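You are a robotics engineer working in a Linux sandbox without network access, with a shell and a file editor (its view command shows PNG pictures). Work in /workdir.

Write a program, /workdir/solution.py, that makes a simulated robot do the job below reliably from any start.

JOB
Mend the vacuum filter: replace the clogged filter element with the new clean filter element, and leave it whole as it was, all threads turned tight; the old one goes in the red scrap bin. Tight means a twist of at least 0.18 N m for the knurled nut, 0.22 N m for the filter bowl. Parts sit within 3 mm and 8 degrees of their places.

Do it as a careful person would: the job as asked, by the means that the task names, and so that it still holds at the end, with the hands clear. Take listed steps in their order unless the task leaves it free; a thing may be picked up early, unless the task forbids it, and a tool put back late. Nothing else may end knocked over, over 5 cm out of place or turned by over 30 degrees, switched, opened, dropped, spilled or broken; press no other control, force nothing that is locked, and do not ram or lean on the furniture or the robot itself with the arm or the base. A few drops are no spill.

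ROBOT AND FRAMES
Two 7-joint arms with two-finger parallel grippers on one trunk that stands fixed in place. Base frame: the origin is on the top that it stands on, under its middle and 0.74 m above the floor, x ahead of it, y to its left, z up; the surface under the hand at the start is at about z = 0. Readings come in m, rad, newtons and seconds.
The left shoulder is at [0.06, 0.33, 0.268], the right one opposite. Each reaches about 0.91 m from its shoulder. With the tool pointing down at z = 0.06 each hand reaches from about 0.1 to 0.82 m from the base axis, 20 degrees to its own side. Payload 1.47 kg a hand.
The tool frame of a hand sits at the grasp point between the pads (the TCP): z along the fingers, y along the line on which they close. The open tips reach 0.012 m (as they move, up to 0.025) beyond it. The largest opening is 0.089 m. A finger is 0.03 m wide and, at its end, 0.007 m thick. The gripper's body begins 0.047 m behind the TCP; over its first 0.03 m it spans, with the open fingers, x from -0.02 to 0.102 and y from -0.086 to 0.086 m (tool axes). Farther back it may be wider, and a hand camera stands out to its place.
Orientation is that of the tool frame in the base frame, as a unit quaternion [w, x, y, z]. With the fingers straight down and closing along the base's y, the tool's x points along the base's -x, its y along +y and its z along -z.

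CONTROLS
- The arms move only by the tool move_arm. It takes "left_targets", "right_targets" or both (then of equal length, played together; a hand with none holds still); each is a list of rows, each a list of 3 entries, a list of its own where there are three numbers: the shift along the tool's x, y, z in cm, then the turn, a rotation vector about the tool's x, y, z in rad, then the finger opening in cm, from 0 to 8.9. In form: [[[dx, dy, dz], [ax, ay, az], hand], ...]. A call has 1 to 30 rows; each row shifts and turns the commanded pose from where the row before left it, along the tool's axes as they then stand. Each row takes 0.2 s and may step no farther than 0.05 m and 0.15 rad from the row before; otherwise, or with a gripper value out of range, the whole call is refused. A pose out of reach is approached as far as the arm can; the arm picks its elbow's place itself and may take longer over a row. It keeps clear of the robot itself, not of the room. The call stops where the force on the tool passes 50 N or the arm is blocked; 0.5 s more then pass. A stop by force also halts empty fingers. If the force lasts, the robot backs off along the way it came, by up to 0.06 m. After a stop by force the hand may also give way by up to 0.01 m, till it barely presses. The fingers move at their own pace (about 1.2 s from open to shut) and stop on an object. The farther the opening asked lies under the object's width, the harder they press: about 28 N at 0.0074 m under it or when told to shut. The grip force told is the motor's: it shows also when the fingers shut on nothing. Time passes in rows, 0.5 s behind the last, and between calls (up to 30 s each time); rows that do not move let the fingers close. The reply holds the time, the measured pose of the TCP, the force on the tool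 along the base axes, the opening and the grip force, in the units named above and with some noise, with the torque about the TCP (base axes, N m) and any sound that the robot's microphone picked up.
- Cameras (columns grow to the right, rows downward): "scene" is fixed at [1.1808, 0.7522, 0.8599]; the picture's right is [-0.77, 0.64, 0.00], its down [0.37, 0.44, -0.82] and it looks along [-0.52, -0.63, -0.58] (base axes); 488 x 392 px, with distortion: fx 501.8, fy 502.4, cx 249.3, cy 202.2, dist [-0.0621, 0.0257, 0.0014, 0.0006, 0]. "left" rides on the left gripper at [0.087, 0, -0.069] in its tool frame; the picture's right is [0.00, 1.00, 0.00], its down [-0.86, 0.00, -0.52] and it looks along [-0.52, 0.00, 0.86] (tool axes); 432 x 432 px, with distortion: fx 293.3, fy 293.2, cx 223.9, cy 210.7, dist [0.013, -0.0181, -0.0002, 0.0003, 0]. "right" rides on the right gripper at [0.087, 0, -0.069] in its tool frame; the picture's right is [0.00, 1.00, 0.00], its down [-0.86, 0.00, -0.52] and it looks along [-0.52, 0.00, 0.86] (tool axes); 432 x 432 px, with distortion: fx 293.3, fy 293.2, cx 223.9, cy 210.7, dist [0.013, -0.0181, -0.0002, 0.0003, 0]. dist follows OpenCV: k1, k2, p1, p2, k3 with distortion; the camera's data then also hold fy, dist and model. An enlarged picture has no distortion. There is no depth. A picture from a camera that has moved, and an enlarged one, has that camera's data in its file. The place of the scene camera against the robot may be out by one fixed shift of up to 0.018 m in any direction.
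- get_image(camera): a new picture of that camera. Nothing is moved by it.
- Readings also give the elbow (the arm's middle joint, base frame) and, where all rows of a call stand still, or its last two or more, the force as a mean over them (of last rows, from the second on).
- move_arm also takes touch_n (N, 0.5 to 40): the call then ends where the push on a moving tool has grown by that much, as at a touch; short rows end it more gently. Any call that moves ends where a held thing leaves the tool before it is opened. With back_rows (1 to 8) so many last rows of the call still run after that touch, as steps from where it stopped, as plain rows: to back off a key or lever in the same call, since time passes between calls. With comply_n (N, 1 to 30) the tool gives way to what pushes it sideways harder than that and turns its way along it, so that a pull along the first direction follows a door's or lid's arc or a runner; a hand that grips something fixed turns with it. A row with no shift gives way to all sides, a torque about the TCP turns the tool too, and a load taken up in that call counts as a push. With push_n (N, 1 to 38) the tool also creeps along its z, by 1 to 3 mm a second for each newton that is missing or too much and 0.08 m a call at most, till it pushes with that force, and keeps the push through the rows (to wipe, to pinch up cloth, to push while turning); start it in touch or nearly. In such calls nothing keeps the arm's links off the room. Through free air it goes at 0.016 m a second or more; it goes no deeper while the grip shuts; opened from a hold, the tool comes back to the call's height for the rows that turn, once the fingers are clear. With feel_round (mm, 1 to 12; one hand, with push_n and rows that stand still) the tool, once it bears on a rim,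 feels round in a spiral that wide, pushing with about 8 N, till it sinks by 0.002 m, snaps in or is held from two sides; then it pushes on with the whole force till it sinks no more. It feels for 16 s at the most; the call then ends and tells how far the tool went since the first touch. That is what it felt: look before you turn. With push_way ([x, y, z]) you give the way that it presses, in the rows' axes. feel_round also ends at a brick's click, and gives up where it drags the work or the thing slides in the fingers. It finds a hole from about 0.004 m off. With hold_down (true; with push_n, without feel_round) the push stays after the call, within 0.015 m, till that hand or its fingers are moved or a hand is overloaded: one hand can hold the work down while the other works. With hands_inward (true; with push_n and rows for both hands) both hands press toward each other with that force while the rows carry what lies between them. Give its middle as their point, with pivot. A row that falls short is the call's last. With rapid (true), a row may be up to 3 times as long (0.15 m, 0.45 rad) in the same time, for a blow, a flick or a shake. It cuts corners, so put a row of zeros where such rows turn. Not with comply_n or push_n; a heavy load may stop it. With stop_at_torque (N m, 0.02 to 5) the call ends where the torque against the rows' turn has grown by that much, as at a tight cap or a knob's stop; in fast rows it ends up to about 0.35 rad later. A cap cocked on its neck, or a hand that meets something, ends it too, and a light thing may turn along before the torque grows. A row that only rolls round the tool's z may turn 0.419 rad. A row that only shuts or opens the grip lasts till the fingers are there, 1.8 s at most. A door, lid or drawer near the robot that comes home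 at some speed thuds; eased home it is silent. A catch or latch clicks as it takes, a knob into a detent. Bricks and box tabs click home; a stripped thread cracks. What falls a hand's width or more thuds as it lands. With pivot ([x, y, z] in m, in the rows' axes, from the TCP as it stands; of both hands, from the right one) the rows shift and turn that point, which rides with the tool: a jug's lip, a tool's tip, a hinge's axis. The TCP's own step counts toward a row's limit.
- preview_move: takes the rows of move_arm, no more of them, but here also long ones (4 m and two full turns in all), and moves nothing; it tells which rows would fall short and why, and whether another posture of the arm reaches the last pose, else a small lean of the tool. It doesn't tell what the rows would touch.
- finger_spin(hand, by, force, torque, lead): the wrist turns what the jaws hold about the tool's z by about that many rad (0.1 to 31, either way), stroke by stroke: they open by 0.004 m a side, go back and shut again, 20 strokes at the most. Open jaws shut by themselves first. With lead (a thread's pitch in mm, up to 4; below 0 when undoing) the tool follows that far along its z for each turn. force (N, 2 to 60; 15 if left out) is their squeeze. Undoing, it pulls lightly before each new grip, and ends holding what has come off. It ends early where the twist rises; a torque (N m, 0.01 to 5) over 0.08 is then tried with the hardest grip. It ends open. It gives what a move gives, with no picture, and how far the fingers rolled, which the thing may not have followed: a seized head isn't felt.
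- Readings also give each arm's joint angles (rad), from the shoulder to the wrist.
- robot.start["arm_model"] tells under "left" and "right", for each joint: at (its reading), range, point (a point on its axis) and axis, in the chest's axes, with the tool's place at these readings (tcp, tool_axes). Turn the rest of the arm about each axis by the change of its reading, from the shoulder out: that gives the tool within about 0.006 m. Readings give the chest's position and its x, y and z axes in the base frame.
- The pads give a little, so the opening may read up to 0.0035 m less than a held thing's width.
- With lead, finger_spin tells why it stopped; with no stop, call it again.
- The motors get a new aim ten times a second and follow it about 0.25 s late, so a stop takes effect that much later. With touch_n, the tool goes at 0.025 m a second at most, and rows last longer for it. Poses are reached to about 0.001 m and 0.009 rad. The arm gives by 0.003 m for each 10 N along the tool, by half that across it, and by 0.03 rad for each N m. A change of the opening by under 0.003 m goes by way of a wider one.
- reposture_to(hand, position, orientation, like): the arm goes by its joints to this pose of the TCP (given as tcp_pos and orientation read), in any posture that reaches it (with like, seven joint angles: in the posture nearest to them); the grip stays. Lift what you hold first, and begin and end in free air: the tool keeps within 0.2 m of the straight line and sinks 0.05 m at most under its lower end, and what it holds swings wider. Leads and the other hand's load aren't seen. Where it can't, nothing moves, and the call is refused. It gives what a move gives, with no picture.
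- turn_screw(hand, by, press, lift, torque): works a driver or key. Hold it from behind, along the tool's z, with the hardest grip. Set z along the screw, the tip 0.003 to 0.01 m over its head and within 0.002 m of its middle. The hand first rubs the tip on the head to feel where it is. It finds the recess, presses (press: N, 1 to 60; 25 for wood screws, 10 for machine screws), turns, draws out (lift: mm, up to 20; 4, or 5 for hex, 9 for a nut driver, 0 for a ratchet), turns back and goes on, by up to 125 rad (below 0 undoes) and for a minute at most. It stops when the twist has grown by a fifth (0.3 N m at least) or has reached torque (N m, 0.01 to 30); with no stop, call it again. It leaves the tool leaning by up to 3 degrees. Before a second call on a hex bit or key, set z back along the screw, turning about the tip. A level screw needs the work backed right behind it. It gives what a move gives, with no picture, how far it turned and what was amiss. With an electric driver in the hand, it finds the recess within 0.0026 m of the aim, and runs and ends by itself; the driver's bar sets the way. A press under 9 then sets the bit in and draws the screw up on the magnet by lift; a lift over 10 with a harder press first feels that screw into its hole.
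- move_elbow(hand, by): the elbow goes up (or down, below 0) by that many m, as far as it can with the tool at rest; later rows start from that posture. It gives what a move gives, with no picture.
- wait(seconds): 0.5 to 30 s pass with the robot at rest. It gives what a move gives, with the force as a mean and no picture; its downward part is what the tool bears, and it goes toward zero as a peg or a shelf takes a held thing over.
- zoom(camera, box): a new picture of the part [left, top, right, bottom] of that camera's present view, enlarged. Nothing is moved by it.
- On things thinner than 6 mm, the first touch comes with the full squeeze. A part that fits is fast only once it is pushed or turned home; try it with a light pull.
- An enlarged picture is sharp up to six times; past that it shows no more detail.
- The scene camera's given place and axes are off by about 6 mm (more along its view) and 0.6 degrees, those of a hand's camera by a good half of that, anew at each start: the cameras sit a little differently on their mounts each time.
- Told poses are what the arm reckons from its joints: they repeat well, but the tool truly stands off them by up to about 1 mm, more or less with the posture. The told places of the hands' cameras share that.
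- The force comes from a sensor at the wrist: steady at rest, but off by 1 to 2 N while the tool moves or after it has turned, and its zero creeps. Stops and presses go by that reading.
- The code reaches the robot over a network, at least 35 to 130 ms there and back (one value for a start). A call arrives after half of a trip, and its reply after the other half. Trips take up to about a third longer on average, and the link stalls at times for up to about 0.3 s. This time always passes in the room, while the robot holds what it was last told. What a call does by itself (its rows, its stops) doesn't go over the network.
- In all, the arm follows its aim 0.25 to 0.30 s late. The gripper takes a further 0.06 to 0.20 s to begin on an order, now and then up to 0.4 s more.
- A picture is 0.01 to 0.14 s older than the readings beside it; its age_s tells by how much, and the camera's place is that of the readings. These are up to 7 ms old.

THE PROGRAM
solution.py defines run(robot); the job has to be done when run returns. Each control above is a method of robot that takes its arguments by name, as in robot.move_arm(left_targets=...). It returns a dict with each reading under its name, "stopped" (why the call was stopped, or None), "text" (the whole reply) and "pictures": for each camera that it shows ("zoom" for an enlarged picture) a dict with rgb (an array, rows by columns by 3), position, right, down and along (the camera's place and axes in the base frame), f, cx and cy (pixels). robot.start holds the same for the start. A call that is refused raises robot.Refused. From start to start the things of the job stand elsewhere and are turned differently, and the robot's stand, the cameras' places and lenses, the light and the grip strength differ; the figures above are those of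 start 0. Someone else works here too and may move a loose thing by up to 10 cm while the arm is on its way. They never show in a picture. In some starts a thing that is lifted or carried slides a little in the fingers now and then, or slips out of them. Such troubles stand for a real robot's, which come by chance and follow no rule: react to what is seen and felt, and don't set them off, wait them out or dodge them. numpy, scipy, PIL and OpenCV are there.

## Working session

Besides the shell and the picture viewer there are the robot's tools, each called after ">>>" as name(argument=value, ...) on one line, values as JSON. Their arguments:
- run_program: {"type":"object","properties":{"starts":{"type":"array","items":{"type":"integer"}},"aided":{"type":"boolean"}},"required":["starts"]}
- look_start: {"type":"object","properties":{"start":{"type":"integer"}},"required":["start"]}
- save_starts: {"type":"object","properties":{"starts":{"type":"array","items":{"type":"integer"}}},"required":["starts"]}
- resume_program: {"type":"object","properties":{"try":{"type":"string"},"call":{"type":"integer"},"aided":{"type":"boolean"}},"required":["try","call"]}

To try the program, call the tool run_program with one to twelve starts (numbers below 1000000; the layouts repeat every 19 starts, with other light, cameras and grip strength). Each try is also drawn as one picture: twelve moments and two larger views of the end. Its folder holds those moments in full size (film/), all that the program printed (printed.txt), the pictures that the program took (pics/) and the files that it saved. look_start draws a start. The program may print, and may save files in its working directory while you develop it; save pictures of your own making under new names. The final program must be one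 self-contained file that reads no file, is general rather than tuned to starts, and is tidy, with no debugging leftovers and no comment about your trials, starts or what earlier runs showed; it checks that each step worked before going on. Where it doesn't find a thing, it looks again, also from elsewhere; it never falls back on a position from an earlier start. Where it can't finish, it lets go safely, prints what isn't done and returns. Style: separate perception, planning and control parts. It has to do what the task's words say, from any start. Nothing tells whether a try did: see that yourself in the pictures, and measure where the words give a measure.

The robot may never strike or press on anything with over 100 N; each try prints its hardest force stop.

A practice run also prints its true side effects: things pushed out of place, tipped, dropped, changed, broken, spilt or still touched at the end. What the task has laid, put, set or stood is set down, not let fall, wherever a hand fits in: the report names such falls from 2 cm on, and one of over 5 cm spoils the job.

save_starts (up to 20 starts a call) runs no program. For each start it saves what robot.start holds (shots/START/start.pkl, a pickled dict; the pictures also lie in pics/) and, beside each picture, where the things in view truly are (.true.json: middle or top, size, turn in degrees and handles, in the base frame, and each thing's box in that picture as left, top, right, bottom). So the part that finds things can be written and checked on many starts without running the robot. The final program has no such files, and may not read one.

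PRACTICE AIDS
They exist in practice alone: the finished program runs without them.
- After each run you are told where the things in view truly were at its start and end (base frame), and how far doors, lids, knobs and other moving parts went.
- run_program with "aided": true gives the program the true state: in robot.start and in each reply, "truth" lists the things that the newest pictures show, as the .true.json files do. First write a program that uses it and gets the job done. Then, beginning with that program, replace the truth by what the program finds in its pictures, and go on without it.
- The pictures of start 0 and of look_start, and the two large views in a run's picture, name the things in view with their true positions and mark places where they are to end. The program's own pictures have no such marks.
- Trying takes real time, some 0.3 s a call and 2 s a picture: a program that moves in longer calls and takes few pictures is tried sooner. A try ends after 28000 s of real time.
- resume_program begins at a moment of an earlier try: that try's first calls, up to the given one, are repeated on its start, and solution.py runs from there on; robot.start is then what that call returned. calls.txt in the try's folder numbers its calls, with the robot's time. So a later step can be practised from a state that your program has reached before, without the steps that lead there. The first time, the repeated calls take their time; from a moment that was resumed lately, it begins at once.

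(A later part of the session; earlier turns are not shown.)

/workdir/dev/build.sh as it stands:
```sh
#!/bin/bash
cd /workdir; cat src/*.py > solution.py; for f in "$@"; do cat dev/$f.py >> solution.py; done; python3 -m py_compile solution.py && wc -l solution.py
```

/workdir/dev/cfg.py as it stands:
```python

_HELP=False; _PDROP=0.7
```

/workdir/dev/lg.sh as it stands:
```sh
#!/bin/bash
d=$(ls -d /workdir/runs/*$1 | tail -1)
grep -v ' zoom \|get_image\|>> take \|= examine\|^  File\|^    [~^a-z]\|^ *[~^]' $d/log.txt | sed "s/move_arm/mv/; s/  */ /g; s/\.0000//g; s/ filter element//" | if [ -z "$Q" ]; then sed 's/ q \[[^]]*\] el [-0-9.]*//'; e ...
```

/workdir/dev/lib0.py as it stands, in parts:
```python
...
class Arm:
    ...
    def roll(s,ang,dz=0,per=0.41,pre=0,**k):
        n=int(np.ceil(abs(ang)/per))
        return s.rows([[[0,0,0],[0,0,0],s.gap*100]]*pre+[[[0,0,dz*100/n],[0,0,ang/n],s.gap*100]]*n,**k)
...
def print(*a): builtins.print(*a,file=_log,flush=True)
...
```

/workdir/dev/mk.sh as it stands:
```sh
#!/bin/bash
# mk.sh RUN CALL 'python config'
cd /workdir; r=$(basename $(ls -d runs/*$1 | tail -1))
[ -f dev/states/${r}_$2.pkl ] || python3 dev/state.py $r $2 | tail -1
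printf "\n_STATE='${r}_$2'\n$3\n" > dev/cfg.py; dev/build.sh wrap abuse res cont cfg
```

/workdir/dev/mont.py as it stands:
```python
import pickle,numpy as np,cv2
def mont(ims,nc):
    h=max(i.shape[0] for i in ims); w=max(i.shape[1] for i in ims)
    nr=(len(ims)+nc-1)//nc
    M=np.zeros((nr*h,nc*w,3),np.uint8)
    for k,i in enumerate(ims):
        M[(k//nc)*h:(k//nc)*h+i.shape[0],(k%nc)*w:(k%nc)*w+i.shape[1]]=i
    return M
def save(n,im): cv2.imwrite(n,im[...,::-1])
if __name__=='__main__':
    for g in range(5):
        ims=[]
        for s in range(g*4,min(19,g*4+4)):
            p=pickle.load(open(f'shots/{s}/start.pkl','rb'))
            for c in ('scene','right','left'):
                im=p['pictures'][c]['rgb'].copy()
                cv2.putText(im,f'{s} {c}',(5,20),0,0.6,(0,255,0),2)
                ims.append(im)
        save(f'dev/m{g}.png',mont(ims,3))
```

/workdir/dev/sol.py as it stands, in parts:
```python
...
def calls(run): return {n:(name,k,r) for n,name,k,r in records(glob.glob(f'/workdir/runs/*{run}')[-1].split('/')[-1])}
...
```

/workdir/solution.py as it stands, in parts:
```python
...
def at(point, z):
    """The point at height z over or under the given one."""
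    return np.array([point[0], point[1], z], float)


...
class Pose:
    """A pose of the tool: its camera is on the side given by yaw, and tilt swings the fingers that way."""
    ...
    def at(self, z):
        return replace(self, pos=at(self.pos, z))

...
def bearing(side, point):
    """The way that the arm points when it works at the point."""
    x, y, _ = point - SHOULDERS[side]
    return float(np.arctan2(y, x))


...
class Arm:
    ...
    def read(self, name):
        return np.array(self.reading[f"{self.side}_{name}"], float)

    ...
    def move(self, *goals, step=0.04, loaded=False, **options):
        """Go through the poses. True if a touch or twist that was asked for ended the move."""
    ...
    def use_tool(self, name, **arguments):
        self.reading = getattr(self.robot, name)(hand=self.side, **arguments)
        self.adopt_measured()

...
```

View /workdir/runs/027_start190/film.png

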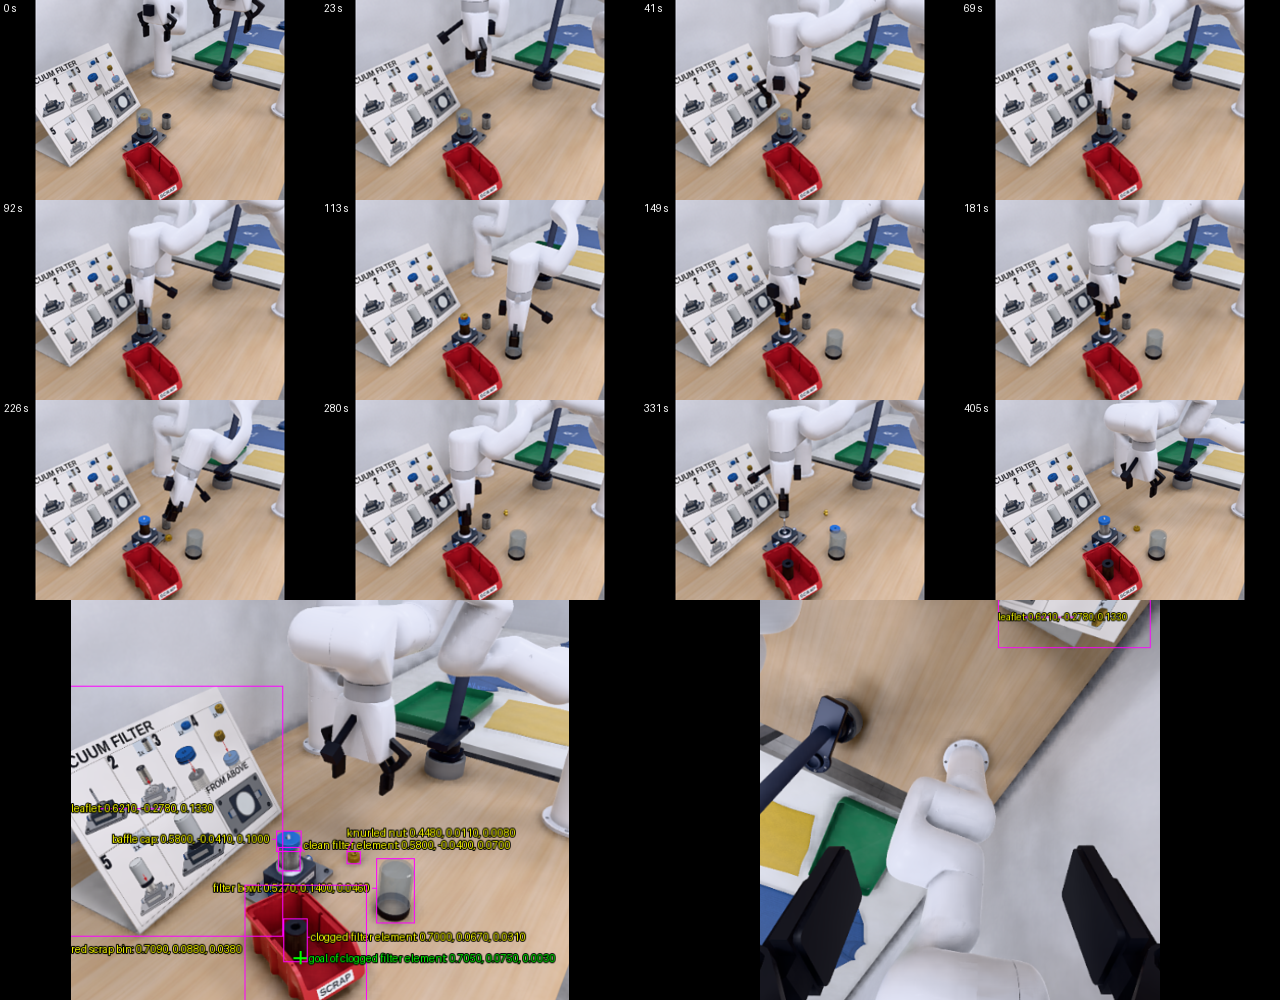

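```bash
cd /workdir; Q=1 W=330 dev/lg.sh 027_start190 | grep -n "" | awk '/!! examine/{f=NR} {a[NR]=$0} END{for(i=f-26;i<f+8;i++) print a[i]}'; echo ------; Q=1 W=330 dev/lg.sh 027_start196 | grep -n "" | grep -B7 -A2 '!! ' | head -90
```

```text
288: = reachable [[-0.0007,Pose[348.4 -21.4 29.5],-0.88,-0.45]] [-0.0007,Pose[348.4 -21.4 29.5],-0.88,-0.45] 0.1s
289: 238 363.8 l mv 8 [347.8 -20.6 128.4] F [-0.1, -0.2, 0.3] Tz -0.01 gap 0.044 0.1 q [ 1. 0.4 -0.2 1.8 0.1 1.4 -0. ] el -0.02 
290: = fit_near [knurled nut] [0.7959,Lie[336.4 -3.5 12.6][ 0.63 -0.77 0. ]] 0.2s
291: 240 364.9 l mv 1 [349.8 -19.4 127.8] F [-0.2, -0.1, 0.0] Tz -0.01 gap 0.0437 0.1 q [ 1. 0.4 -0.2 1.8 0.1 1.4 -0. ] el -0.02 
292: 241 369.5 l mv 20 {'touch_n': 4} [349.2 -18.1 30.2] F [0.2, 0.1, 0.3] Tz 0.01 gap 0.0437 0.0 q [ 1. 0.6 -0.1 1.8 0.1 1.2 -0.1] el -0.02 
293: = fit_near [knurled nut] [0.8173,Lie[334.6 -2.8 12.6][ 0.63 -0.77 0. ]] 0.2s
294: 243 370.6 l mv 1 {'touch_n': 4} [347.3 -19.5 29.3] F [0.0, 0.1, -0.1] Tz 0.0 gap 0.0437 0.1 q [ 1. 0.6 -0.1 1.8 0.1 1.2 -0.1] el -0.02 
295: 244 372.0 l mv 1 [347.3 -19.5 29.3] F [-0.3, 0.0, 0.0] Tz 0.01 gap 0.0252 27.2 q [ 1. 0.6 -0.1 1.8 0.1 1.2 -0.1] el -0.02 
296: = grip Lie[-11.5 -0. 24.2][ 0.9 -0. -0.44]
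297: 245 373.6 l mv 5 [347.7 -19. 130.1] F [0.2, 0.0, -0.6] Tz 0.01 gap 0.0252 26.7 q [ 1. 0.4 -0.1 1.8 0. 1.4 -0. ] el -0.01 
298:>> put_aside [left]
299: = reachable [[0.1731,Pose[437.8 19.3 22. ],-0.69,1.05]] [0.1731,Pose[437.8 19.3 22. ],-0.69,1.05] 0.0s
300: 247 377.6 l mv 12 [437.7 20. 124.6] F [0.5, 0.6, -1.3] Tz -0.13 gap 0.0252 26.7 q [ 0.9 0.4 -0.3 2.8 -0.1 -1. 0.1] el -0.03 
301: = fit_held [knurled nut] [0.8504,Lie[450.1 9.2 103.8][ 0.06 -0.04 1. ]] 0.3s
302: = grip Lie[-9.8 0. 24.7][ 0.9 0. -0.44]
303:>> set_down [Pose[437.8 19.3 22. ],-0.69,1.05,0.0442]
304: 249 383.0 l mv 22 {'touch_n': 3} [436.1 20.5 25.8] F [-0.3, 0.0, 0.9] Tz 0.0 gap 0.0252 27.0 q [ 0.9 0.8 -0.2 2.6 -0. -1.3 0.2] el -0.04 {'stopped': '22 (left hand): touch'}
305: 250 384.3 l mv 1 [436.1 20.6 25.7] F [-0.1, 0.1, -0.1] Tz 0.0 gap 0.0444 0.0 q [ 0.9 0.8 -0.2 2.6 -0. -1.3 0.2] el -0.04 
306: 251 385.7 l mv 4 [435.9 21.2 123.5] F [0.1, 0.2, -0.1] Tz -0.02 gap 0.0444 0.1 q [ 0.9 0.4 -0.2 2.8 -0.1 -1. 0.1] el -0.02 
307:>> look_again [knurled nut,[0.4492 0.0096 0.008 ]]
308:>> locate [knurled nut,[[0.4492 0.0096 0.008 ]]]
309:>> examine [knurled nut,[0.4492 0.0096 0.008 ]]
310: 252 391.4 l mv 23 [450.5 9.4 168.5] F [-0.6, 0.5, -1.4] Tz 0.0 gap 0.0888 0.1 q [ 0.9 0.8 -0.5 1.2 -2.8 -1.3 0.8] el -0.03 
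311: 254 393.3 l mv 6 [450.3 9.2 168.5] F [-0.2, -0.4, 0.7] Tz 0.02 gap 0.0888 0.0 q [ 1.2 0.9 -1. 1.2 -2.4 -1.4 2.7] el -0.07 
312: 255 394.5 l move_elbow 0 {'hand': 'left', 'by': 0.2} [450.6 9.5 168.2] F [-0.2, -0.3, 0.5] Tz 0.02 gap 0.0888 0.0 q [ 1. 0.8 -0.6 1.2 -2.7 -1.3 2.9] el -0.04 
313: 257 396.0 l mv 7 [450. 10.2 167.7] F [-0.1, -0.7, 0.6] Tz 0.02 gap 0.0888 0.1 q [ 1.3 1.2 -1.6 1.3 -1.9 -1.7 3.1] el -0.12 
314:!! examine Trouble('the left arm did not get where it was sent')
315:>> locate [knurled nut]
316: 258 397.2 l mv 12 [449.4 11.1 168.4] F [-0.5, -0.7, 1.0] Tz 0.02 gap 0.0888 0.0 q [ 1.3 1.2 -1.6 1.3 -1.9 -1.7 3.1] el -0.12 
317:!! locate Trouble('the left arm did not get where it was sent')
318:>> locate [knurled nut]
319: 259 398.4 l mv 12 [449. 12. 168.5] F [-0.2, -0.6, 0.7] Tz 0.02 gap 0.0888 0.1 q [ 1.3 1.2 -1.6 1.3 -1.9 -1.6 3.1] el -0.12 
320:!! locate Trouble('the left arm did not get where it was sent')
321:>> locate [knurled nut]
------
81: 71 99.0 r mv 14 [580.9 -39.2 133. ] F [0.4, -0.1, -0.6] Tz 0.0 gap 0.0555 26.8 q [-2.3 -0.6 2.7 1.6 0.3 1. -2.6] el 0.05 
82: 72 100.2 r mv 3 {'touch_n': 4} [580.6 -39.1 138. ] F [0.0, 0.1, -0.4] Tz 0.0 gap 0.0555 26.5 q [-2.2 -0.6 2.7 1.6 0.3 1. -2.5] el 0.05 
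83: = grip Lie[-0.2 -0. 83.1][ 0. 0. -1.]
84: 73 101.5 r mv 4 [580.9 -39.8 218.6] F [0.4, 0.0, -1.3] Tz 0.0 gap 0.0555 26.1 q [-2.3 -0.5 2.6 1.5 0.2 1.2 -2.5] el 0.04 
85:>> put_aside [right]
86: = reachable [[0.1560,Pose[ 370.5 -119.4 83.1],3.00,0.00]] [0.1560,Pose[ 370.5 -119.4 83.1],3.00,0.00] 0.0s
87: 75 105.8 r mv 11 [ 372. -105.6 213.3] F [0.0, -0.1, -0.3] Tz 0.0 gap 0.0555 27.0 q [-2. 0.3 2.6 2.4 -0.2 1.1 -2.2] el -0.04 {'stopped': '11 (right hand): the arm was blocked (forearm on something outside)', 'the right fore': '', 'hardest press ': '39 N', 'stops so far': 1}
88:!! put_aside Trouble('the right arm did not get where it was sent')
89:>> remove [filter bowl]
90:>> put_aside [right]
--
172:>> put_aside [right]
173: = reachable [[0.1583,Pose[430.3 110.5 26.3],3.27,0.00]] [0.1583,Pose[430.3 110.5 26.3],3.27,0.00] 0.0s
174: 146 223.1 r mv 11 [430. 110.1 126.5] F [0.6, 0.0, 0.2] Tz 0.0 gap 0.0396 24.1 q [-1.9 -0.5 2.7 1.7 0.3 1. -2.6] el 0.05 {'hardest press ': '39 N', 'stops so far': 1}
175: = fit_held [baffle cap] [0.8649,Lie[430.8 109.7 99.9][-0. 0. 1.]] 0.3s
176: = grip Lie[-0.8 -0. 26.6][ 0. 0. -1.]
177:>> set_down [Pose[430.3 110.5 26.3],3.27,0.00,0.0597]
178: 148 225.7 r mv 21 {'touch_n': 3} [430.1 109.9 89.9] F [-0.1, -0.1, 0.1] Tz 0.0 gap 0.0303 0.0 q [-1.9 -0.5 2.7 1.8 0.3 0.9 -2.6] el 0.05 {'stopped': '9 (right hand): the held thing left the tool', 'hardest press ': '39 N', 'stops so far': 1}
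179:!! set_down Lost('the baffle cap slipped out of the fingers')
180: 149 226.7 r mv 2 [429.5 109.6 124.6] F [-0.5, 0.3, -0.1] Tz 0.0 gap 0.0303 0.1 q [-1.9 -0.5 2.7 1.7 0.3 1. -2.6] el 0.05 {'hardest press ': '39 N', 'stops so far': 1}
181:>> locate [baffle cap]
--
287: = reachable [[0.1644,Pose[427.3 24. 19.3],0.46,1.05]] [0.1644,Pose[427.3 24. 19.3],0.46,1.05] 0.0s
288: 236 357.3 r mv 14 [427.2 23.8 125.9] F [0.8, -0.5, 0.2] Tz 0.11 gap 0.0403 24.5 q [-1.1 -0.8 2. 2.7 0.1 -0.7 0.8] el 0.2 {'hardest press ': '39 N', 'stops so far': 1}
289: 237 358.6 r move_elbow 0 {'hand': 'right', 'by': 0.2} [427.2 23.8 125.2] F [0.7, -0.6, 0.3] Tz 0.12 gap 0.0403 23.6 q [-1.5 -0.5 2.6 2.6 0.5 -0.8 0.2] el 0.11 {'hardest press ': '39 N', 'stops so far': 1}
290: = fit_held [baffle cap] [0.9821,Lie[442.8 31.2 100.6][0.01 0.01 1. ]] 0.3s
291: = grip Lie[-12.9 0. 27.1][ 0.88 -0. -0.48]
292:>> set_down [Pose[427.3 24. 19.3],0.46,1.05,0.0597]
293: 239 363.3 r mv 23 {'touch_n': 3} [427.6 23.9 45.8] F [-0.3, -0.1, 0.1] Tz -0.01 gap 0.0307 0.0 q [-1.6 -0.8 2.7 2.6 0.4 -1. 0.4] el 0.14 {'stopped': '19 (right hand): the held thing left the tool', 'hardest press ': '39 N', 'stops so far': 1}
294:!! set_down Lost('the baffle cap slipped out of the fingers')
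295: 240 364.6 r mv 4 [427.8 23.3 123.3] F [-0.3, -0.4, -0.4] Tz 0.02 gap 0.0307 0.0 q [-1.5 -0.5 2.5 2.6 0.5 -0.8 0.3] el 0.11 {'hardest press ': '39 N', 'stops so far': 1}
296:>> locate [baffle cap]
--
346: 284 423.9 r mv 2 [510.7 80.1 125.2] F [1.7, -1.5, 1.8] Tz -0.02 gap 0.044 0.0 q [-2.2 -0.6 2.9 1.6 0.2 1. -2.5] el 0.03 {'hardest press ': '39 N', 'stops so far': 1}
347: 285 428.5 r mv 20 {'touch_n': 4} [510.6 80.9 27.3] F [0.2, 0.6, 0.0] Tz 0.0 gap 0.044 0.0 q [-2.1 -0.8 2.8 1.6 0.4 0.8 -2.6] el 0.05 {'hardest press ': '39 N', 'stops so far': 1}
348: = fit_near [knurled nut] [0.9864,Lie[509.7 80.3 -0. ][-0. 0. 1.]] 0.2s
349: 287 429.5 r mv 1 {'touch_n': 4} [509.9 80.5 26.7] F [-0.1, 0.2, 0.2] Tz 0.0 gap 0.044 0.1 q [-2.1 -0.8 2.8 1.6 0.4 0.8 -2.6] el 0.05 {'hardest press ': '39 N', 'stops so far': 1}
350: 288 430.9 r mv 1 [509.9 80.5 26.6] F [0.0, 0.2, 0.0] Tz 0.0 gap 0.0252 26.4 q [-2.1 -0.8 2.8 1.6 0.4 0.8 -2.6] el 0.05 {'hardest press ': '39 N', 'stops so far': 1}
351: = grip Lie[ 0.2 -0. 26.6][ 0. -0. -1.]
352: 289 432.4 r mv 5 [510. 79.3 127. ] F [-0.2, 0.6, 0.3] Tz -0.01 gap 0.0148 0.0 q [-2.1 -0.6 2.7 1.6 0.3 1. -2.6] el 0.05 {'hardest press ': '39 N', 'stops so far': 1}
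353:!! pick_up Lost('the knurled nut slipped out of the fingers')
354:>> locate [knurled nut]
355: 290 435.0 r mv 5 [506.1 69.6 309.2] F [-0.5, 0.4, -0.1] Tz 0.01 gap 0.0884 0.0 q [-2. -0.5 2.5 1.2 0.3 1.5 -2.3] el 0.04 {'hardest press ': '39 N', 'stops so far': 1}
--
392: 324 481.2 r mv 23 {'touch_n': 3} [342.6 -0.9 26.6] F [0.0, 0.5, 1.2] Tz -0.01 gap 0.0252 26.8 q [-0.3 -1.7 2.1 2.6 2.8 0.5 -0.8] el 0.28 {'stopped': '23 (right hand): touch', 'hardest press ': '39 N', 'stops so far': 1}
393: 325 482.4 r mv 1 [342.6 -0.9 26.5] F [0.1, 0.0, 0.5] Tz 0.0 gap 0.0444 0.1 q [-0.3 -1.7 2.1 2.6 2.8 0.5 -0.8] el 0.28 {'hardest press ': '39 N', 'stops so far': 1}
394: 326 483.8 r mv 4 [341.9 -1.5 123.7] F [-0.1, -0.1, -0.1] Tz 0.01 gap 0.0444 0.0 q [-0.2 -1.5 1.8 2.7 2.5 0.5 -0.8] el 0.28 {'hardest press ': '39 N', 'stops so far': 1}
395:>> look_again [knurled nut,[0.361 0.0103 0.0126]]
396:>> locate [knurled nut,[[0.361 0.0103 0.0126]]]
397:>> examine [knurled nut,[0.361 0.0103 0.0126]]
398: 327 488.7 r mv 20 [357.7 8.7 169.1] F [-0.1, 0.6, 0.1] Tz -0.02 gap 0.0888 0.1 q [-2.1 -0.5 3. 1.5 3.1 -1.1 -1.1] el 0.02 {'hardest press ': '39 N', 'stops so far': 1}
399:!! examine Trouble('the right arm did not get where it was sent')
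400:>> locate [knurled nut]
401: 328 490.0 r mv 5 [358.5 7.5 204.3] F [-0.2, 0.4, 0.1] Tz -0.02 gap 0.0888 0.0 q [-2.1 -0.5 3. 1.4 3.1 -1.2 -1.1] el 0.02 {'hardest press ': '39 N', 'stops so far': 1}
402:!! locate Trouble('the right arm did not get where it was sent')
403:>> locate [knurled nut]
404: 329 491.1 r mv 4 [358. 6.3 226.9] F [0.0, 0.3, 0.5] Tz -0.01 gap 0.0888 0.1 q [-2.1 -0.5 3. 1.4 3.1 -1.3 -1.1] el 0.02 {'hardest press ': '39 N', 'stops so far': 1}
405:!! locate Trouble('the right arm did not get where it was sent')
406:>> locate [knurled nut]
407: 330 492.1 r mv 3 [358.4 6.9 247.9] F [-0.2, 0.7, 0.4] Tz -0.02 gap 0.0888 0.0 q [-2.2 -0.5 3. 1.3 3.1 -1.4 -1.1] el 0.02 {'hardest press ': '39 N', 'stops so far': 1}
408:!! locate Trouble('the right arm did not get where it was sent')
409:>> locate [knurled nut]
410: 331 493.2 r mv 3 [358.4 6.2 258.2] F [-0.3, -0.1, 0.4] Tz -0.01 gap 0.0888 0.0 q [-2.2 -0.5 3. 1.3 3.1 -1.4 -1. ] el 0.02 {'hardest press ': '39 N', 'stops so far': 1}
411:!! locate Trouble('the right arm did not get where it was sent')
412:>> locate [knurled nut]
413: 332 494.3 r mv 3 [357.8 6.3 266.5] F [-0.3, 0.5, 0.2] Tz -0.01 gap 0.0888 0.0 q [-2.2 -0.5 3. 1.3 3.1 -1.4 -1. ] el 0.02 {'hardest press ': '39 N', 'stops so far': 1}
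414:!! locate Trouble('the right arm did not get where it was sent')
415:>> locate [knurled nut]
416: 333 495.4 r mv 3 [358. 6.1 277. ] F [-0.3, -0.1, 0.5] Tz -0.01 gap 0.0888 0.1 q [-2.2 -0.5 3. 1.2 3.1 -1.4 -1. ] el 0.02 {'hardest press ': '39 N', 'stops so far': 1}
417:!! locate Trouble('the right arm did not get where it was sent')
418:>> give_up []
419:>> stand_clear []
420: 334 496.4 r mv 2 [358.1 6.2 277.2] F [-0.1, 0.2, 0.4] Tz -0.01 gap 0.0888 0.0 q [-2.2 -0.5 3. 1.2 3.1 -1.5 -1. ] el 0.02 {'hardest press ': '39 N', 'stops so far': 1}
421:!! stand_clear Trouble('the right arm did not get where it was sent')
```

View /workdir/runs/027_start196/film.png

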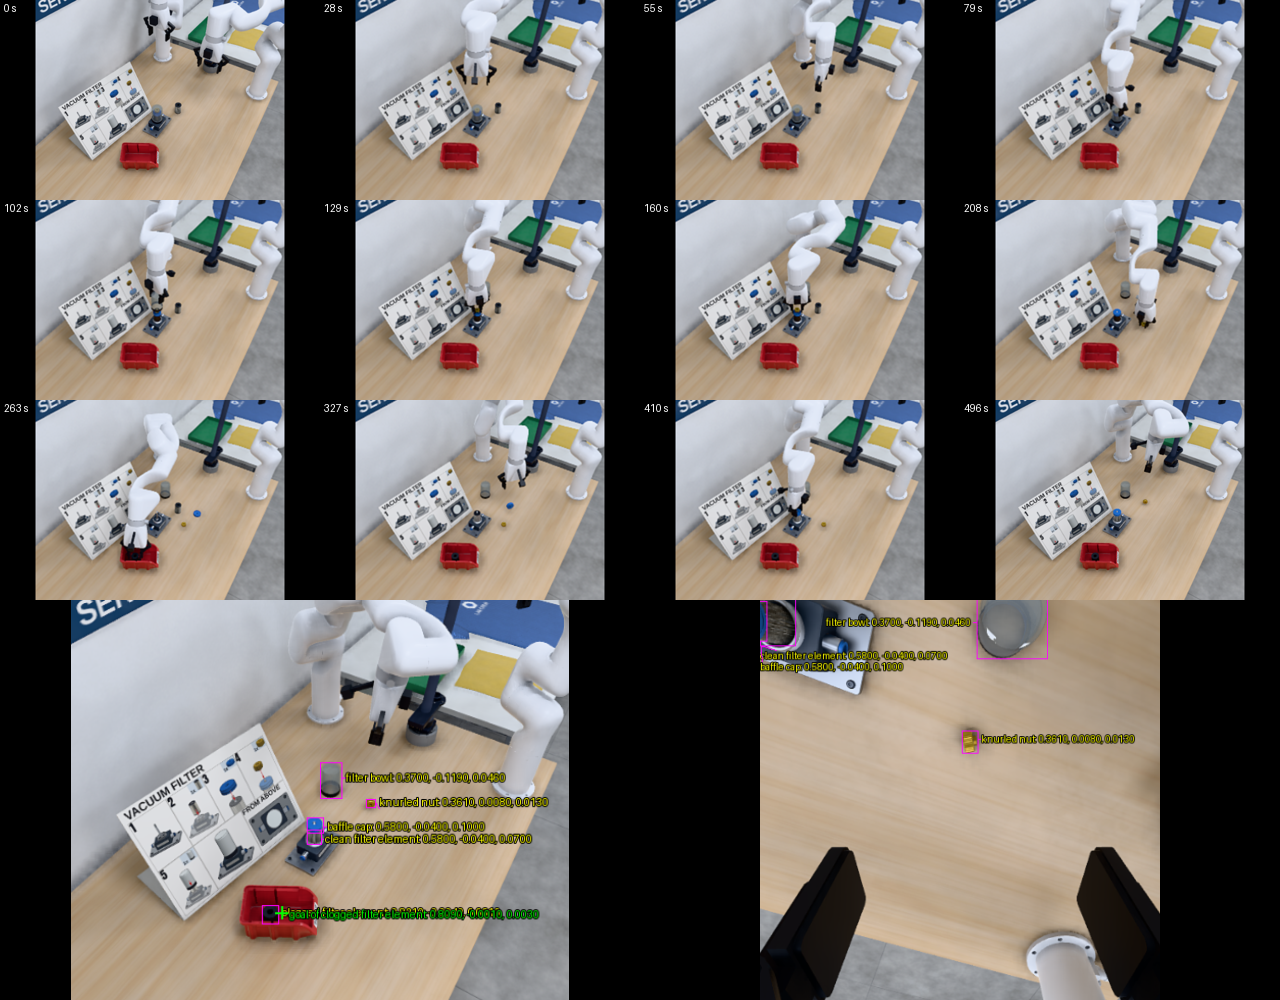

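```bash
cd /workdir/dev; cat > t15.py <<'E'
from sol import *
C=calls('027_start196')
import json
am=C[0][2]['arm_model']
for s in am: print(s, json.dumps(am[s]) if not isinstance(am[s],str) else am[s])
print(C[74][2]['text']); print(C[75][2]['text'])
E
python3 t15.py; Q=1 W=200 ./lg.sh 027_start196 | head -48; Q=1 W=200 ./lg.sh 027_start196 | sed -n 85,104p
```

```text
left {"at": [0.88959, -0.34819, -0.244, 2.11639, -0.08465, 1.36293, -2.46598], "range": [[-3.05433, 3.05433], [-2.02458, 2.05949], [-3.05433, 3.05433], [-0.05236, 3.15905], [-3.05433, 3.05433], [-1.65806, 3.10669], [-3.05433, 3.05433]], "point": [[0.06, 0.33, 0.0], [0.06, 0.33, 0.0], [-0.003, 0.4077, 0.2754], [0.037, 0.3785, 0.2928], [0.3147, 0.1636, 0.2983], [0.3147, 0.1636, 0.2983], [0.3741, 0.1159, 0.2014]], "axis": [[0.0, 0.0, -1.0], [0.7769, 0.6297, 0.0], [0.2149, -0.2651, -0.94], [0.6109, 0.7874, -0.0824], [-0.7629, 0.6133, 0.2048], [0.6266, 0.7793, 0.0003], [-0.0014, 0.0008, 1.0]], "slides": [false, false, false, false, false, false, false], "tcp": [0.3743, 0.1158, 0.0516], "tool_axes": [[-1.0, 0.0015, -0.0014], [0.0015, 1.0, -0.0008], [0.0014, -0.0008, -1.0]]}
right {"at": [0.48573, -0.48485, 0.00524, 2.07467, 0.00314, 1.54898, -2.65307], "range": [[-3.05433, 3.05433], [-2.02458, 2.05949], [-3.05433, 3.05433], [-0.05236, 3.15905], [-3.05433, 3.05433], [-1.65806, 3.10669], [-3.05433, 3.05433]], "point": [[0.06, -0.33, 0.0], [0.06, -0.33, 0.0], [-0.0607, -0.3937, 0.2593], [-0.0198, -0.3718, 0.2837], [0.2835, -0.2097, 0.3547], [0.2835, -0.2097, 0.3547], [0.3507, -0.1737, 0.2579]], "axis": [[0.0, 0.0, 1.0], [-0.4669, 0.8843, 0.0], [-0.4121, -0.2176, 0.8848], [-0.471, 0.8821, -0.0024], [0.882, 0.4709, -0.0191], [-0.471, 0.8822, 0.0007], [0.002, 0.0018, -1.0]], "slides": [false, false, false, false, false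, false, false], "tcp": [0.3511, -0.1734, 0.1081], "tool_axes": [[-1.0, -0.0018, -0.002], [-0.0019, 1.0, 0.0018], [0.002, 0.0018, -1.0]]}
every row is in reach
time_s: 105.8
left_tcp_pos: [0.2418, 0.2062, 0.6302]
left_orientation: [0.0, 0.956, -0.295, -0.001]
left_wrist_force: [-0.7, -0.1, 0.9]
left_torque: [0.02, -0.13, 0.01]
left_finger_gap: 0.0888
left_finger_force: 0.1
left_joint angles: [0.527, -0.236, 0.042, 0.935, 0.014, 2.443, -0.021]
left_elbow: [0.044, 0.337, 0.565]
right_tcp_pos: [0.372, -0.1056, 0.2133]
right_orientation: [0.0, 0.072, 0.997, -0.001]
right_wrist_force: [0.0, -0.1, -0.3]
right_torque: [0.02, 0.0, 0.0]
right_finger_gap: 0.0555
right_finger_force: 27.0
right_joint angles: [-1.988, 0.305, 2.648, 2.36, -0.164, 1.059, -2.238]
right_elbow: [0.065, -0.38, 0.5611]
right joints allow a turn about the tool's z of: [5.411, -0.873]
the right forearm leant on something, up to 55 N
chest position: [-0.0, 0.0, 0.2681]
chest axes: [[1.0, 0.0, 0.0], [0.0, 1.0, 0.0], [0.0, 0.0, 1.0]]
hardest press of base, trunk or arm so far: 39 N
stops so far: 1
stopped in row 11 (right hand): the arm was blocked (forearm on something outside); the commanded pose is now the measured one
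>> survey []
>> first_views []
 1 1.2 l mv 3 [374.2 115.8 319.7] F [-0.1, 0.4, 0.4] Tz 0.01 gap 0.0888 0.0 q [ 0.8 -0.3 -0.2 2.1 -0.1 1.4 -2. ] el 0.02 
 3 3.0 l mv 6 [374.7 116.3 319.4] F [-0.7, 0.3, 0.9] Tz 0.01 gap 0.0888 0.0 q [ 0.5 -0.3 0.1 2.1 0. 1.4 -0. ] el -0.01 
 5 5.0 l mv 6 [374.2 116.2 319.5] F [-0.5, 0.0, 0.7] Tz 0.01 gap 0.0888 0.1 q [ 0.2 -0.4 0.3 2.1 0.1 1.4 2. ] el -0.04 
 7 6.2 r mv 3 [ 351.2 -173.1 375.8] F [-0.8, 1.1, -0.5] Tz 0.01 gap 0.0888 0.2 q [ 0.4 -0.5 0.1 2.1 0. 1.6 -2.1] el 0.02 
 9 8.0 r mv 6 [ 351.3 -172.8 375.8] F [-2.4, 2.8, -1.6] Tz 0.02 gap 0.0888 0.1 q [-0.1 -0.5 0.4 2.1 0.2 1.6 -0.2] el 0.08 
 11 9.9 r mv 6 [ 351.5 -173.3 376. ] F [-2.3, 2.3, -1.5] Tz 0.01 gap 0.0888 0.1 q [-0.6 -0.7 0.7 2. 0.5 1.7 1.6] el 0.17 
 = first_views [] [.,.,.,.] 0.1s
 = find_filter [] [[ 0.58 -0.04 0. ],[ 0.63 -0.3 0. ],[ 0.61 -0.04 0. ]] 1.1s
 = find_filter [] [[ 0.61 -0.035 0. ],[ 0.64 -0.03 0. ],[ 0.055 -0.01 0. ]] 0.2s
 = find_bin [] None 1.9s
 13 17.5 l mv 18 [241.5 206.4 630.4] F [-0.4, 0.0, 1.0] Tz 0.01 gap 0.0888 0.1 q [ 0.5 -0.2 0. 0.9 0. 2.4 -0. ] el -0.0 
 14 19.5 r mv 7 [579.5 -40.2 310.4] F [-1.8, 1.8, -1.9] Tz 0.02 gap 0.0888 0.0 q [-2. -0.7 2. 1.2 0.6 1.6 1.8] el 0.09 
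 15 20.9 r move_elbow 0 {'hand': 'right', 'by': 0.2} [579.6 -40.3 310.1] F [-1.9, 2.7, -1.1] Tz 0.01 gap 0.0888 0.1 q [-2.4 -0.5 2.7 1.2 0.2 1.5 2. ] el 0.03 
 17 23.0 r mv 7 [580.3 -39.9 310.8] F [-3.3, 2.6, -1.2] Tz 0.02 gap 0.0888 0.0 q [-2.3 -0.5 2.6 1.2 0.2 1.5 -0.1] el 0.04 
 19 24.8 r mv 6 [579.8 -39.6 310.4] F [-1.2, 1.0, -0.6] Tz 0.0 gap 0.0888 0.0 q [-2.3 -0.5 2.6 1.2 0.2 1.5 -2.2] el 0.04 
 = find_filter [] [[ 0.58 -0.04 0. ]] 0.5s
>> calibrate [[ 0.58 -0.04 0. ],[ 0.58 -0.04 0.31],0.0030]
 21 26.2 r mv 1 [580.1 -39.8 310.8] F [-0.6, 1.0, -0.7] Tz 0.0 gap 0.0888 0.0 q [-2.3 -0.5 2.6 1.2 0.2 1.5 -2.2] el 0.04 
 = fit_near [knurled nut] [0.8325,Lie[579.4 -36.9 111.3][-0. -0. 1.]] 0.3s
 23 28.3 r mv 6 [580.5 -40.2 310.6] F [-3.0, 2.9, -1.5] Tz 0.01 gap 0.0888 0.0 q [-2.1 -0.6 2.2 1.2 0.4 1.5 -0.2] el 0.07 
 24 29.7 r move_elbow 0 {'hand': 'right', 'by': 0.2} [580.1 -39.3 310.3] F [-2.8, 2.6, -1.3] Tz 0.02 gap 0.0888 0.0 q [-2.5 -0.4 2.9 1.2 0.1 1.5 -0.1] el 0.02 
 = fit_near [knurled nut] [0.8391,Lie[584.2 -39.2 111.2][ 0. -0. 1.]] 0.2s
 26 32.0 r mv 7 [580.1 -40.5 309.5] F [-2.4, 1.8, -1.1] Tz 0.01 gap 0.0888 0.1 q [-2.1 -0.6 2.3 1.2 0.4 1.5 1.9] el 0.06 
 27 33.0 r move_elbow 0 {'hand': 'right', 'by': 0.2} [580.3 -40.6 309.8] F [-2.4, 2.1, -1.3] Tz 0.01 gap 0.0888 0.3 q [-2.2 -0.5 2.5 1.2 0.3 1.5 1.9] el 0.05 
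 = fit_near [knurled nut] [0.8099,Lie[579.7 -42.2 109.7][-0. -0. 1.]] 0.2s
 = calibrate [[ 0.58 -0.04 0. ]] [ 0.5811 -0.0394 0. ] 0.8s
 = stud [ 0.58 -0.04 0. ] [-0.0028 -0.0013 0.0047]
 = find_bin [] [[0.806 0.008 0. ],3.6303] 1.7s
>> calibrate [[ 0.5811 -0.0394 0. ],[ 0.5811 -0.0394 0.164 ],0.0012]
 29 37.1 r mv 5 [580.4 -38.9 163.2] F [-2.4, 1.9, -1.0] Tz 0.02 gap 0.0888 0.0 q [-2.1 -0.6 2.5 1.6 0.4 1.1 1.9] el 0.06 
 30 38.1 r move_elbow 0 {'hand': 'right', 'by': 0.2} [580.7 -39.1 163.7] F [-2.3, 2.0, -1.2] Tz 0.01 gap 0.0888 0.1 q [-2.3 -0.5 2.7 1.6 0.3 1.1 1.9] el 0.04 
 = fit_near [knurled nut] [0.8453,Lie[580.3 -40.6 104.7][-0. -0. 1.]] 0.2s
 32 40.3 r mv 7 [581. -40. 164.4] F [-2.4, 2.3, -1.3] Tz 0.02 gap 0.0888 0.1 q [-2.2 -0.5 2.6 1.6 0.3 1.1 -0.2] el 0.05 
 33 41.4 r move_elbow 0 {'hand': 'right', 'by': 0.2} [581. -39.8 163.9] F [-2.7, 3.1, -1.1] Tz 0.02 gap 0.0888 0.1 q [-2.4 -0.5 2.8 1.6 0.2 1.1 -0.1] el 0.03 
 = fit_near [knurled nut] [0.7840,Lie[581.9 -39. 105.5][0. 0. 1.]] 0.3s
 35 43.9 r mv 7 [581.4 -39.1 163.9] F [-1.1, 1.5, -0.6] Tz 0.01 gap 0.0888 0.0 q [-2.2 -0.5 2.6 1.6 0.3 1.1 -2.3] el 0.05 
 36 45.0 r move_elbow 0 {'hand': 'right', 'by': 0.2} [581.5 -39.4 164.3] F [-0.7, 0.9, -0.9] Tz 0.01 gap 0.0888 0.1 q [-2.4 -0.5 2.8 1.6 0.2 1.1 -2.2] el 0.03 
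 = fit_near [knurled nut] [0.8126,Lie[579.6 -38.6 105.2][-0. 0. 1.]] 0.3s
 = calibrate [[ 0.5811 -0.0394 0. ]] [ 0.5806 -0.0394 0. ] 0.9s
 = stud [ 0.5811 -0.0394 0. ] [-0.0041 -0.0016 0.0039]
>> find_spare []
 = suspects [[.,.,.,.]] [[0.4366 0.0086 0.05 ],[ 0.5206 -0.1234 0.01 ],[0.7286 0.0366 0.01 ],[ 0.7486 -0.0114 0.01 ]] 1.8s
>> locate [clean element,[[0.4366 0.0086 0.05 ],[ 0.5206 -0.1234 0.01 ],[0.7286 0.0366 0.01 ],[ 0.7486 -0.0114 0.01 ]]]
>> examine [clean element,[0.4366 0.0086 0.05 ]]
 38 49.4 r mv 6 [434.1 9.4 209. ] F [-0.8, 0.8, 0.0] Tz 0.0 gap 0.0888 0.1 q [-1.9 -0.2 2.6 1.9 0.1 1.1 -2.2] el 0.02 
 40 51.3 r mv 6 [434.4 10.7 209.3] F [-2.8, 2.9, -1.5] Tz 0.02 gap 0.0888 0.0 q [-1.7 -0.2 2.4 1.9 0.1 1.1 -0.1] el 0.03 
>> put_aside [right]
 = reachable [[0.1560,Pose[ 370.5 -119.4 83.1],3.00,0.00]] [0.1560,Pose[ 370.5 -119.4 83.1],3.00,0.00] 0.0s
 75 105.8 r mv 11 [ 372. -105.6 213.3] F [0.0, -0.1, -0.3] Tz 0.0 gap 0.0555 27.0 q [-2. 0.3 2.6 2.4 -0.2 1.1 -2.2] el -0.04 {'stopped': '11 (right hand): the arm was blocked (forearm on something out
!! put_aside Trouble('the right arm did not get where it was sent')
>> remove [filter bowl]
>> put_aside [right]
 = reachable [[0.1560,Pose[ 370.5 -119.4 83.1],3.00,0.00]] [0.1560,Pose[ 370.5 -119.4 83.1],3.00,0.00] 0.0s
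 77 107.7 r mv 3 [ 370.5 -119.2 182.8] F [0.4, 0.2, -0.2] Tz 0.0 gap 0.0555 27.2 q [-2. 0.3 2.6 2.4 -0.2 1. -2.2] el -0.05 {'hardest press ': '39 N', 'stops so far': 1}
 = fit_held [filter bowl] [0.5752,Lie[ 370.8 -119.4 100.3][-0. 0. 1.]] 0.2s
 = grip Lie[-0.3 -0. 82.5][ 0. 0. -1.]
>> set_down [Pose[ 370.5 -119.4 83.1],3.00,0.00,0.0746]
 79 113.1 r mv 22 {'touch_n': 3} [ 371.3 -119.5 82.7] F [0.2, -0.3, 0.0] Tz -0.02 gap 0.0555 26.5 q [-1.9 0.1 2.5 2.6 -0.1 0.6 -2.4] el -0.01 {'stopped': '22 (right hand): touch', 'hardest press ': '3
 80 114.3 r mv 1 [ 370.8 -118.8 82.8] F [-0.4, -0.4, -0.2] Tz 0.0 gap 0.0747 0.0 q [-1.9 0.1 2.5 2.6 -0.1 0.6 -2.4] el -0.01 {'hardest press ': '39 N', 'stops so far': 1}
 81 115.2 r mv 2 [ 370.2 -119.6 125. ] F [-0.1, -0.2, -0.5] Tz 0.0 gap 0.0747 0.1 q [-1.9 0.2 2.5 2.5 -0.2 0.8 -2.3] el -0.03 {'hardest press ': '39 N', 'stops so far': 1}
>> remove [knurled nut]
>> take_off [knurled nut]
 = reachable [[0.0250,Pose[580.6 -39.4 132.5],-1.89,0.00]] [0.0250,Pose[580.6 -39.4 132.5],-1.89,0.00] 0.2s
 83 122.2 r mv 30 [549.4 -50.8 159.9] F [-2.0, 1.9, -1.8] Tz 0.01 gap 0.0437 0.0 q [-2. -0.5 2.4 1.7 0.4 1.1 1.4] el 0.07 {'hardest press ': '39 N', 'stops so far': 1}
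 84 123.9 r mv 5 [580.2 -39.1 159.8] F [-1.4, 1.4, -0.9] Tz 0.0 gap 0.0437 0.2 q [-2. -0.7 2.3 1.6 0.5 1.2 2.1] el 0.09 {'hardest press ': '39 N', 'stops so far': 1}
 85 125.0 r move_elbow 0 {'hand': 'right', 'by': 0.2} [580.5 -38.7 160.3] F [-2.0, 1.1, -1.1] Tz 0.01 gap 0.0437 0.1 q [-2.2 -0.5 2.7 1.6 0.3 1.1 2.2] el 0.05 {'hardest press ': '39 N', 'stops so far'
```

```bash
cd /workdir; cat > dev/probe1.py <<'E'

def _rp(arm, pose, tag=''):
    s=1 if arm.side=='left' else -1
    b=bearing(arm.side,pose.pos)
    like=[-s*b,0.2,0,1.8,0,1.1-pose.tilt*np.cos(pose.yaw-b),s*(pose.yaw-b)]
    q=np.roll(Rotation.from_matrix(pose.axes).as_quat(),1)
    try:
        t0=arm.reading['time_s']
        arm.use_tool('reposture_to',position=pose.pos.tolist(),orientation=q.tolist(),like=like)
        print(tag,round(arm.reading['time_s']-t0,1),arm.read('joint angles'),np.round(1e3*(arm.place-pose.pos),1),round(np.linalg.norm(arm.axes-pose.axes),4),[l for l in arm.reading['text'].split('\n') if not l.startswith(('left','right','chest','time','hardest','stops so'))])
    except arm.robot.Refused as e: print(tag,'REFUSED',e)
def _before(job):
    arm=job.arm
    print(arm.read('joint angles'),arm.place)
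    p=at(arm.place,0.3); b=bearing(arm.side,p)
    _rp(arm,Pose(p,b),'restore')
    _rp(arm,Pose(p,b+2.1),'yaw+')
    _rp(arm,Pose(p,b-2.7),'yaw-')
    arm.move(Pose(p,b+2.7)); print(arm.read('joint angles'))
    _rp(arm,Pose(p,b+2.7),'same')
    _rp(arm,Pose(p,b+2.7),'same')
    p=at(p,0.2)
    _rp(arm,Pose(p,b,1.0),'tilt')
    _rp(arm,Pose(p,b+2.1,0),'untilt')
    _rp(arm,Pose(p,b+0.6,1.0),'tilt')
    _rp(arm,Pose(p,b-2.1,0),'untilt')
    _rp(arm,Pose(p,b-2.6,-0.6),'tilt')
    _rp(arm,Pose(p,b+2.1,0),'untilt')
E
dev/mk.sh 027_start196 327 '_STEPS=[]; _PDROP=0'; cat dev/probe1.py >> solution.py
```

```text
['clean element', 'baffle cap'] {'filter bowl': array([ 0.372, -0.12 ,  0.   ]), 'clogged element': array([ 0.821, -0.003,  0.   ])} right None
1717 solution.py
```

>>> resume_program(try="027_start196", call=327)

```text
start 196: the program ran to its end; ended at 528 s after 12 calls; force stops 0; side effects: none; picture: runs/028_start196/film.png
truly, at the start (base frame, m): clean filter element middle [0.441, 0.005, 0.028], turned 81.0 degrees; baffle cap middle [0.58, -0.04, 0.1], turned 180.0 degrees; knurled nut middle [0.58, -0.04, 0.114], turned 180.0 degrees; filter bowl middle [0.58, -0.04, 0.088], turned 180.0 degrees; clogged filter element middle [0.58, -0.04, 0.07], turned -180.0 degrees; red scrap bin top [0.809, -0.001, 0.003], turned -149.0 degrees
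truly, at the end (base frame, m): clean filter element middle [0.58, -0.04, 0.07], turned 71.0 degrees; baffle cap middle [0.58, -0.04, 0.1], turned -104.0 degrees; knurled nut middle [0.361, 0.008, 0.013], turned 121.0 degrees; filter bowl middle [0.37, -0.119, 0.046], turned -17.0 degrees; clogged filter element middle [0.821, -0.004, 0.031], turned 38.0 degrees; red scrap bin top [0.809, -0.001, 0.003], turned -149.0 degrees; leaflet middle [0.703, -0.243, 0.133], turned 171.0 degrees
[-2.133 -0.524  3.016  1.515  3.079 -1.131 -1.094] [0.3577 0.0087 0.1691]
restore 4.4 [ 0.805 -0.098  0.042  1.943  0.005  1.293 -0.003] [ 0.5 -0.2  0.1] 0.0063 []
yaw+ 3.1 [ 0.855 -0.098 -0.007  1.944  0.002  1.292 -2.101] [ 0.5 -0.3 -0.2] 0.0067 []
yaw- 6.1 [ 0.585 -0.098  0.25   1.937  0.028  1.299  2.676] [0.1 0.1 0.3] 0.0034 []
[ 0.747 -0.098  0.099  1.941  0.005  1.297 -2.709]
same 1.0 [ 0.918 -0.096 -0.063  1.941 -0.01   1.297 -2.69 ] [-0.2  0.   0.1] 0.0081 []
same 0.7 [ 0.916 -0.096 -0.063  1.941 -0.01   1.297 -2.69 ] [-0.1 -0.1  0.1] 0.0081 []
tilt 3.8 [ 0.923 -0.129 -0.068  2.93   0.016 -0.665 -0.016] [-0.1 -0.2 -0.2] 0.0058 []
untilt 3.1 [ 0.887 -0.031 -0.037  2.162 -0.003  1.011 -2.101] [ 0.  -0.2 -0.2] 0.0085 []
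tilt 1.6 [ 1.318 -0.365 -0.522  2.412  0.267  0.545 -1.848] [18.1 23.7 84.8] 1.455 ['the right forearm leant on something, up to 98 N', 'stopped (right hand): the arm was blocked (forearm on something outside); the commanded pose is now the measured one']
untilt 5.2 [ 0.853 -0.028 -0.005  2.155  0.005  1.018  2.093] [ 0.3  0.2 -0.1] 0.0092 ['the right forearm leant on something, up to 14 N']
tilt 1.6 [ 0.878 -0.271 -0.091  2.58   0.777  0.436  1.887] [ 0.  -0.7  0.7] 0.0055 []
untilt 5.2 [ 0.902 -0.028 -0.052  2.155 -0.002  1.019 -2.098] [ 0.2 -0.3  0.5] 0.0072 []
```

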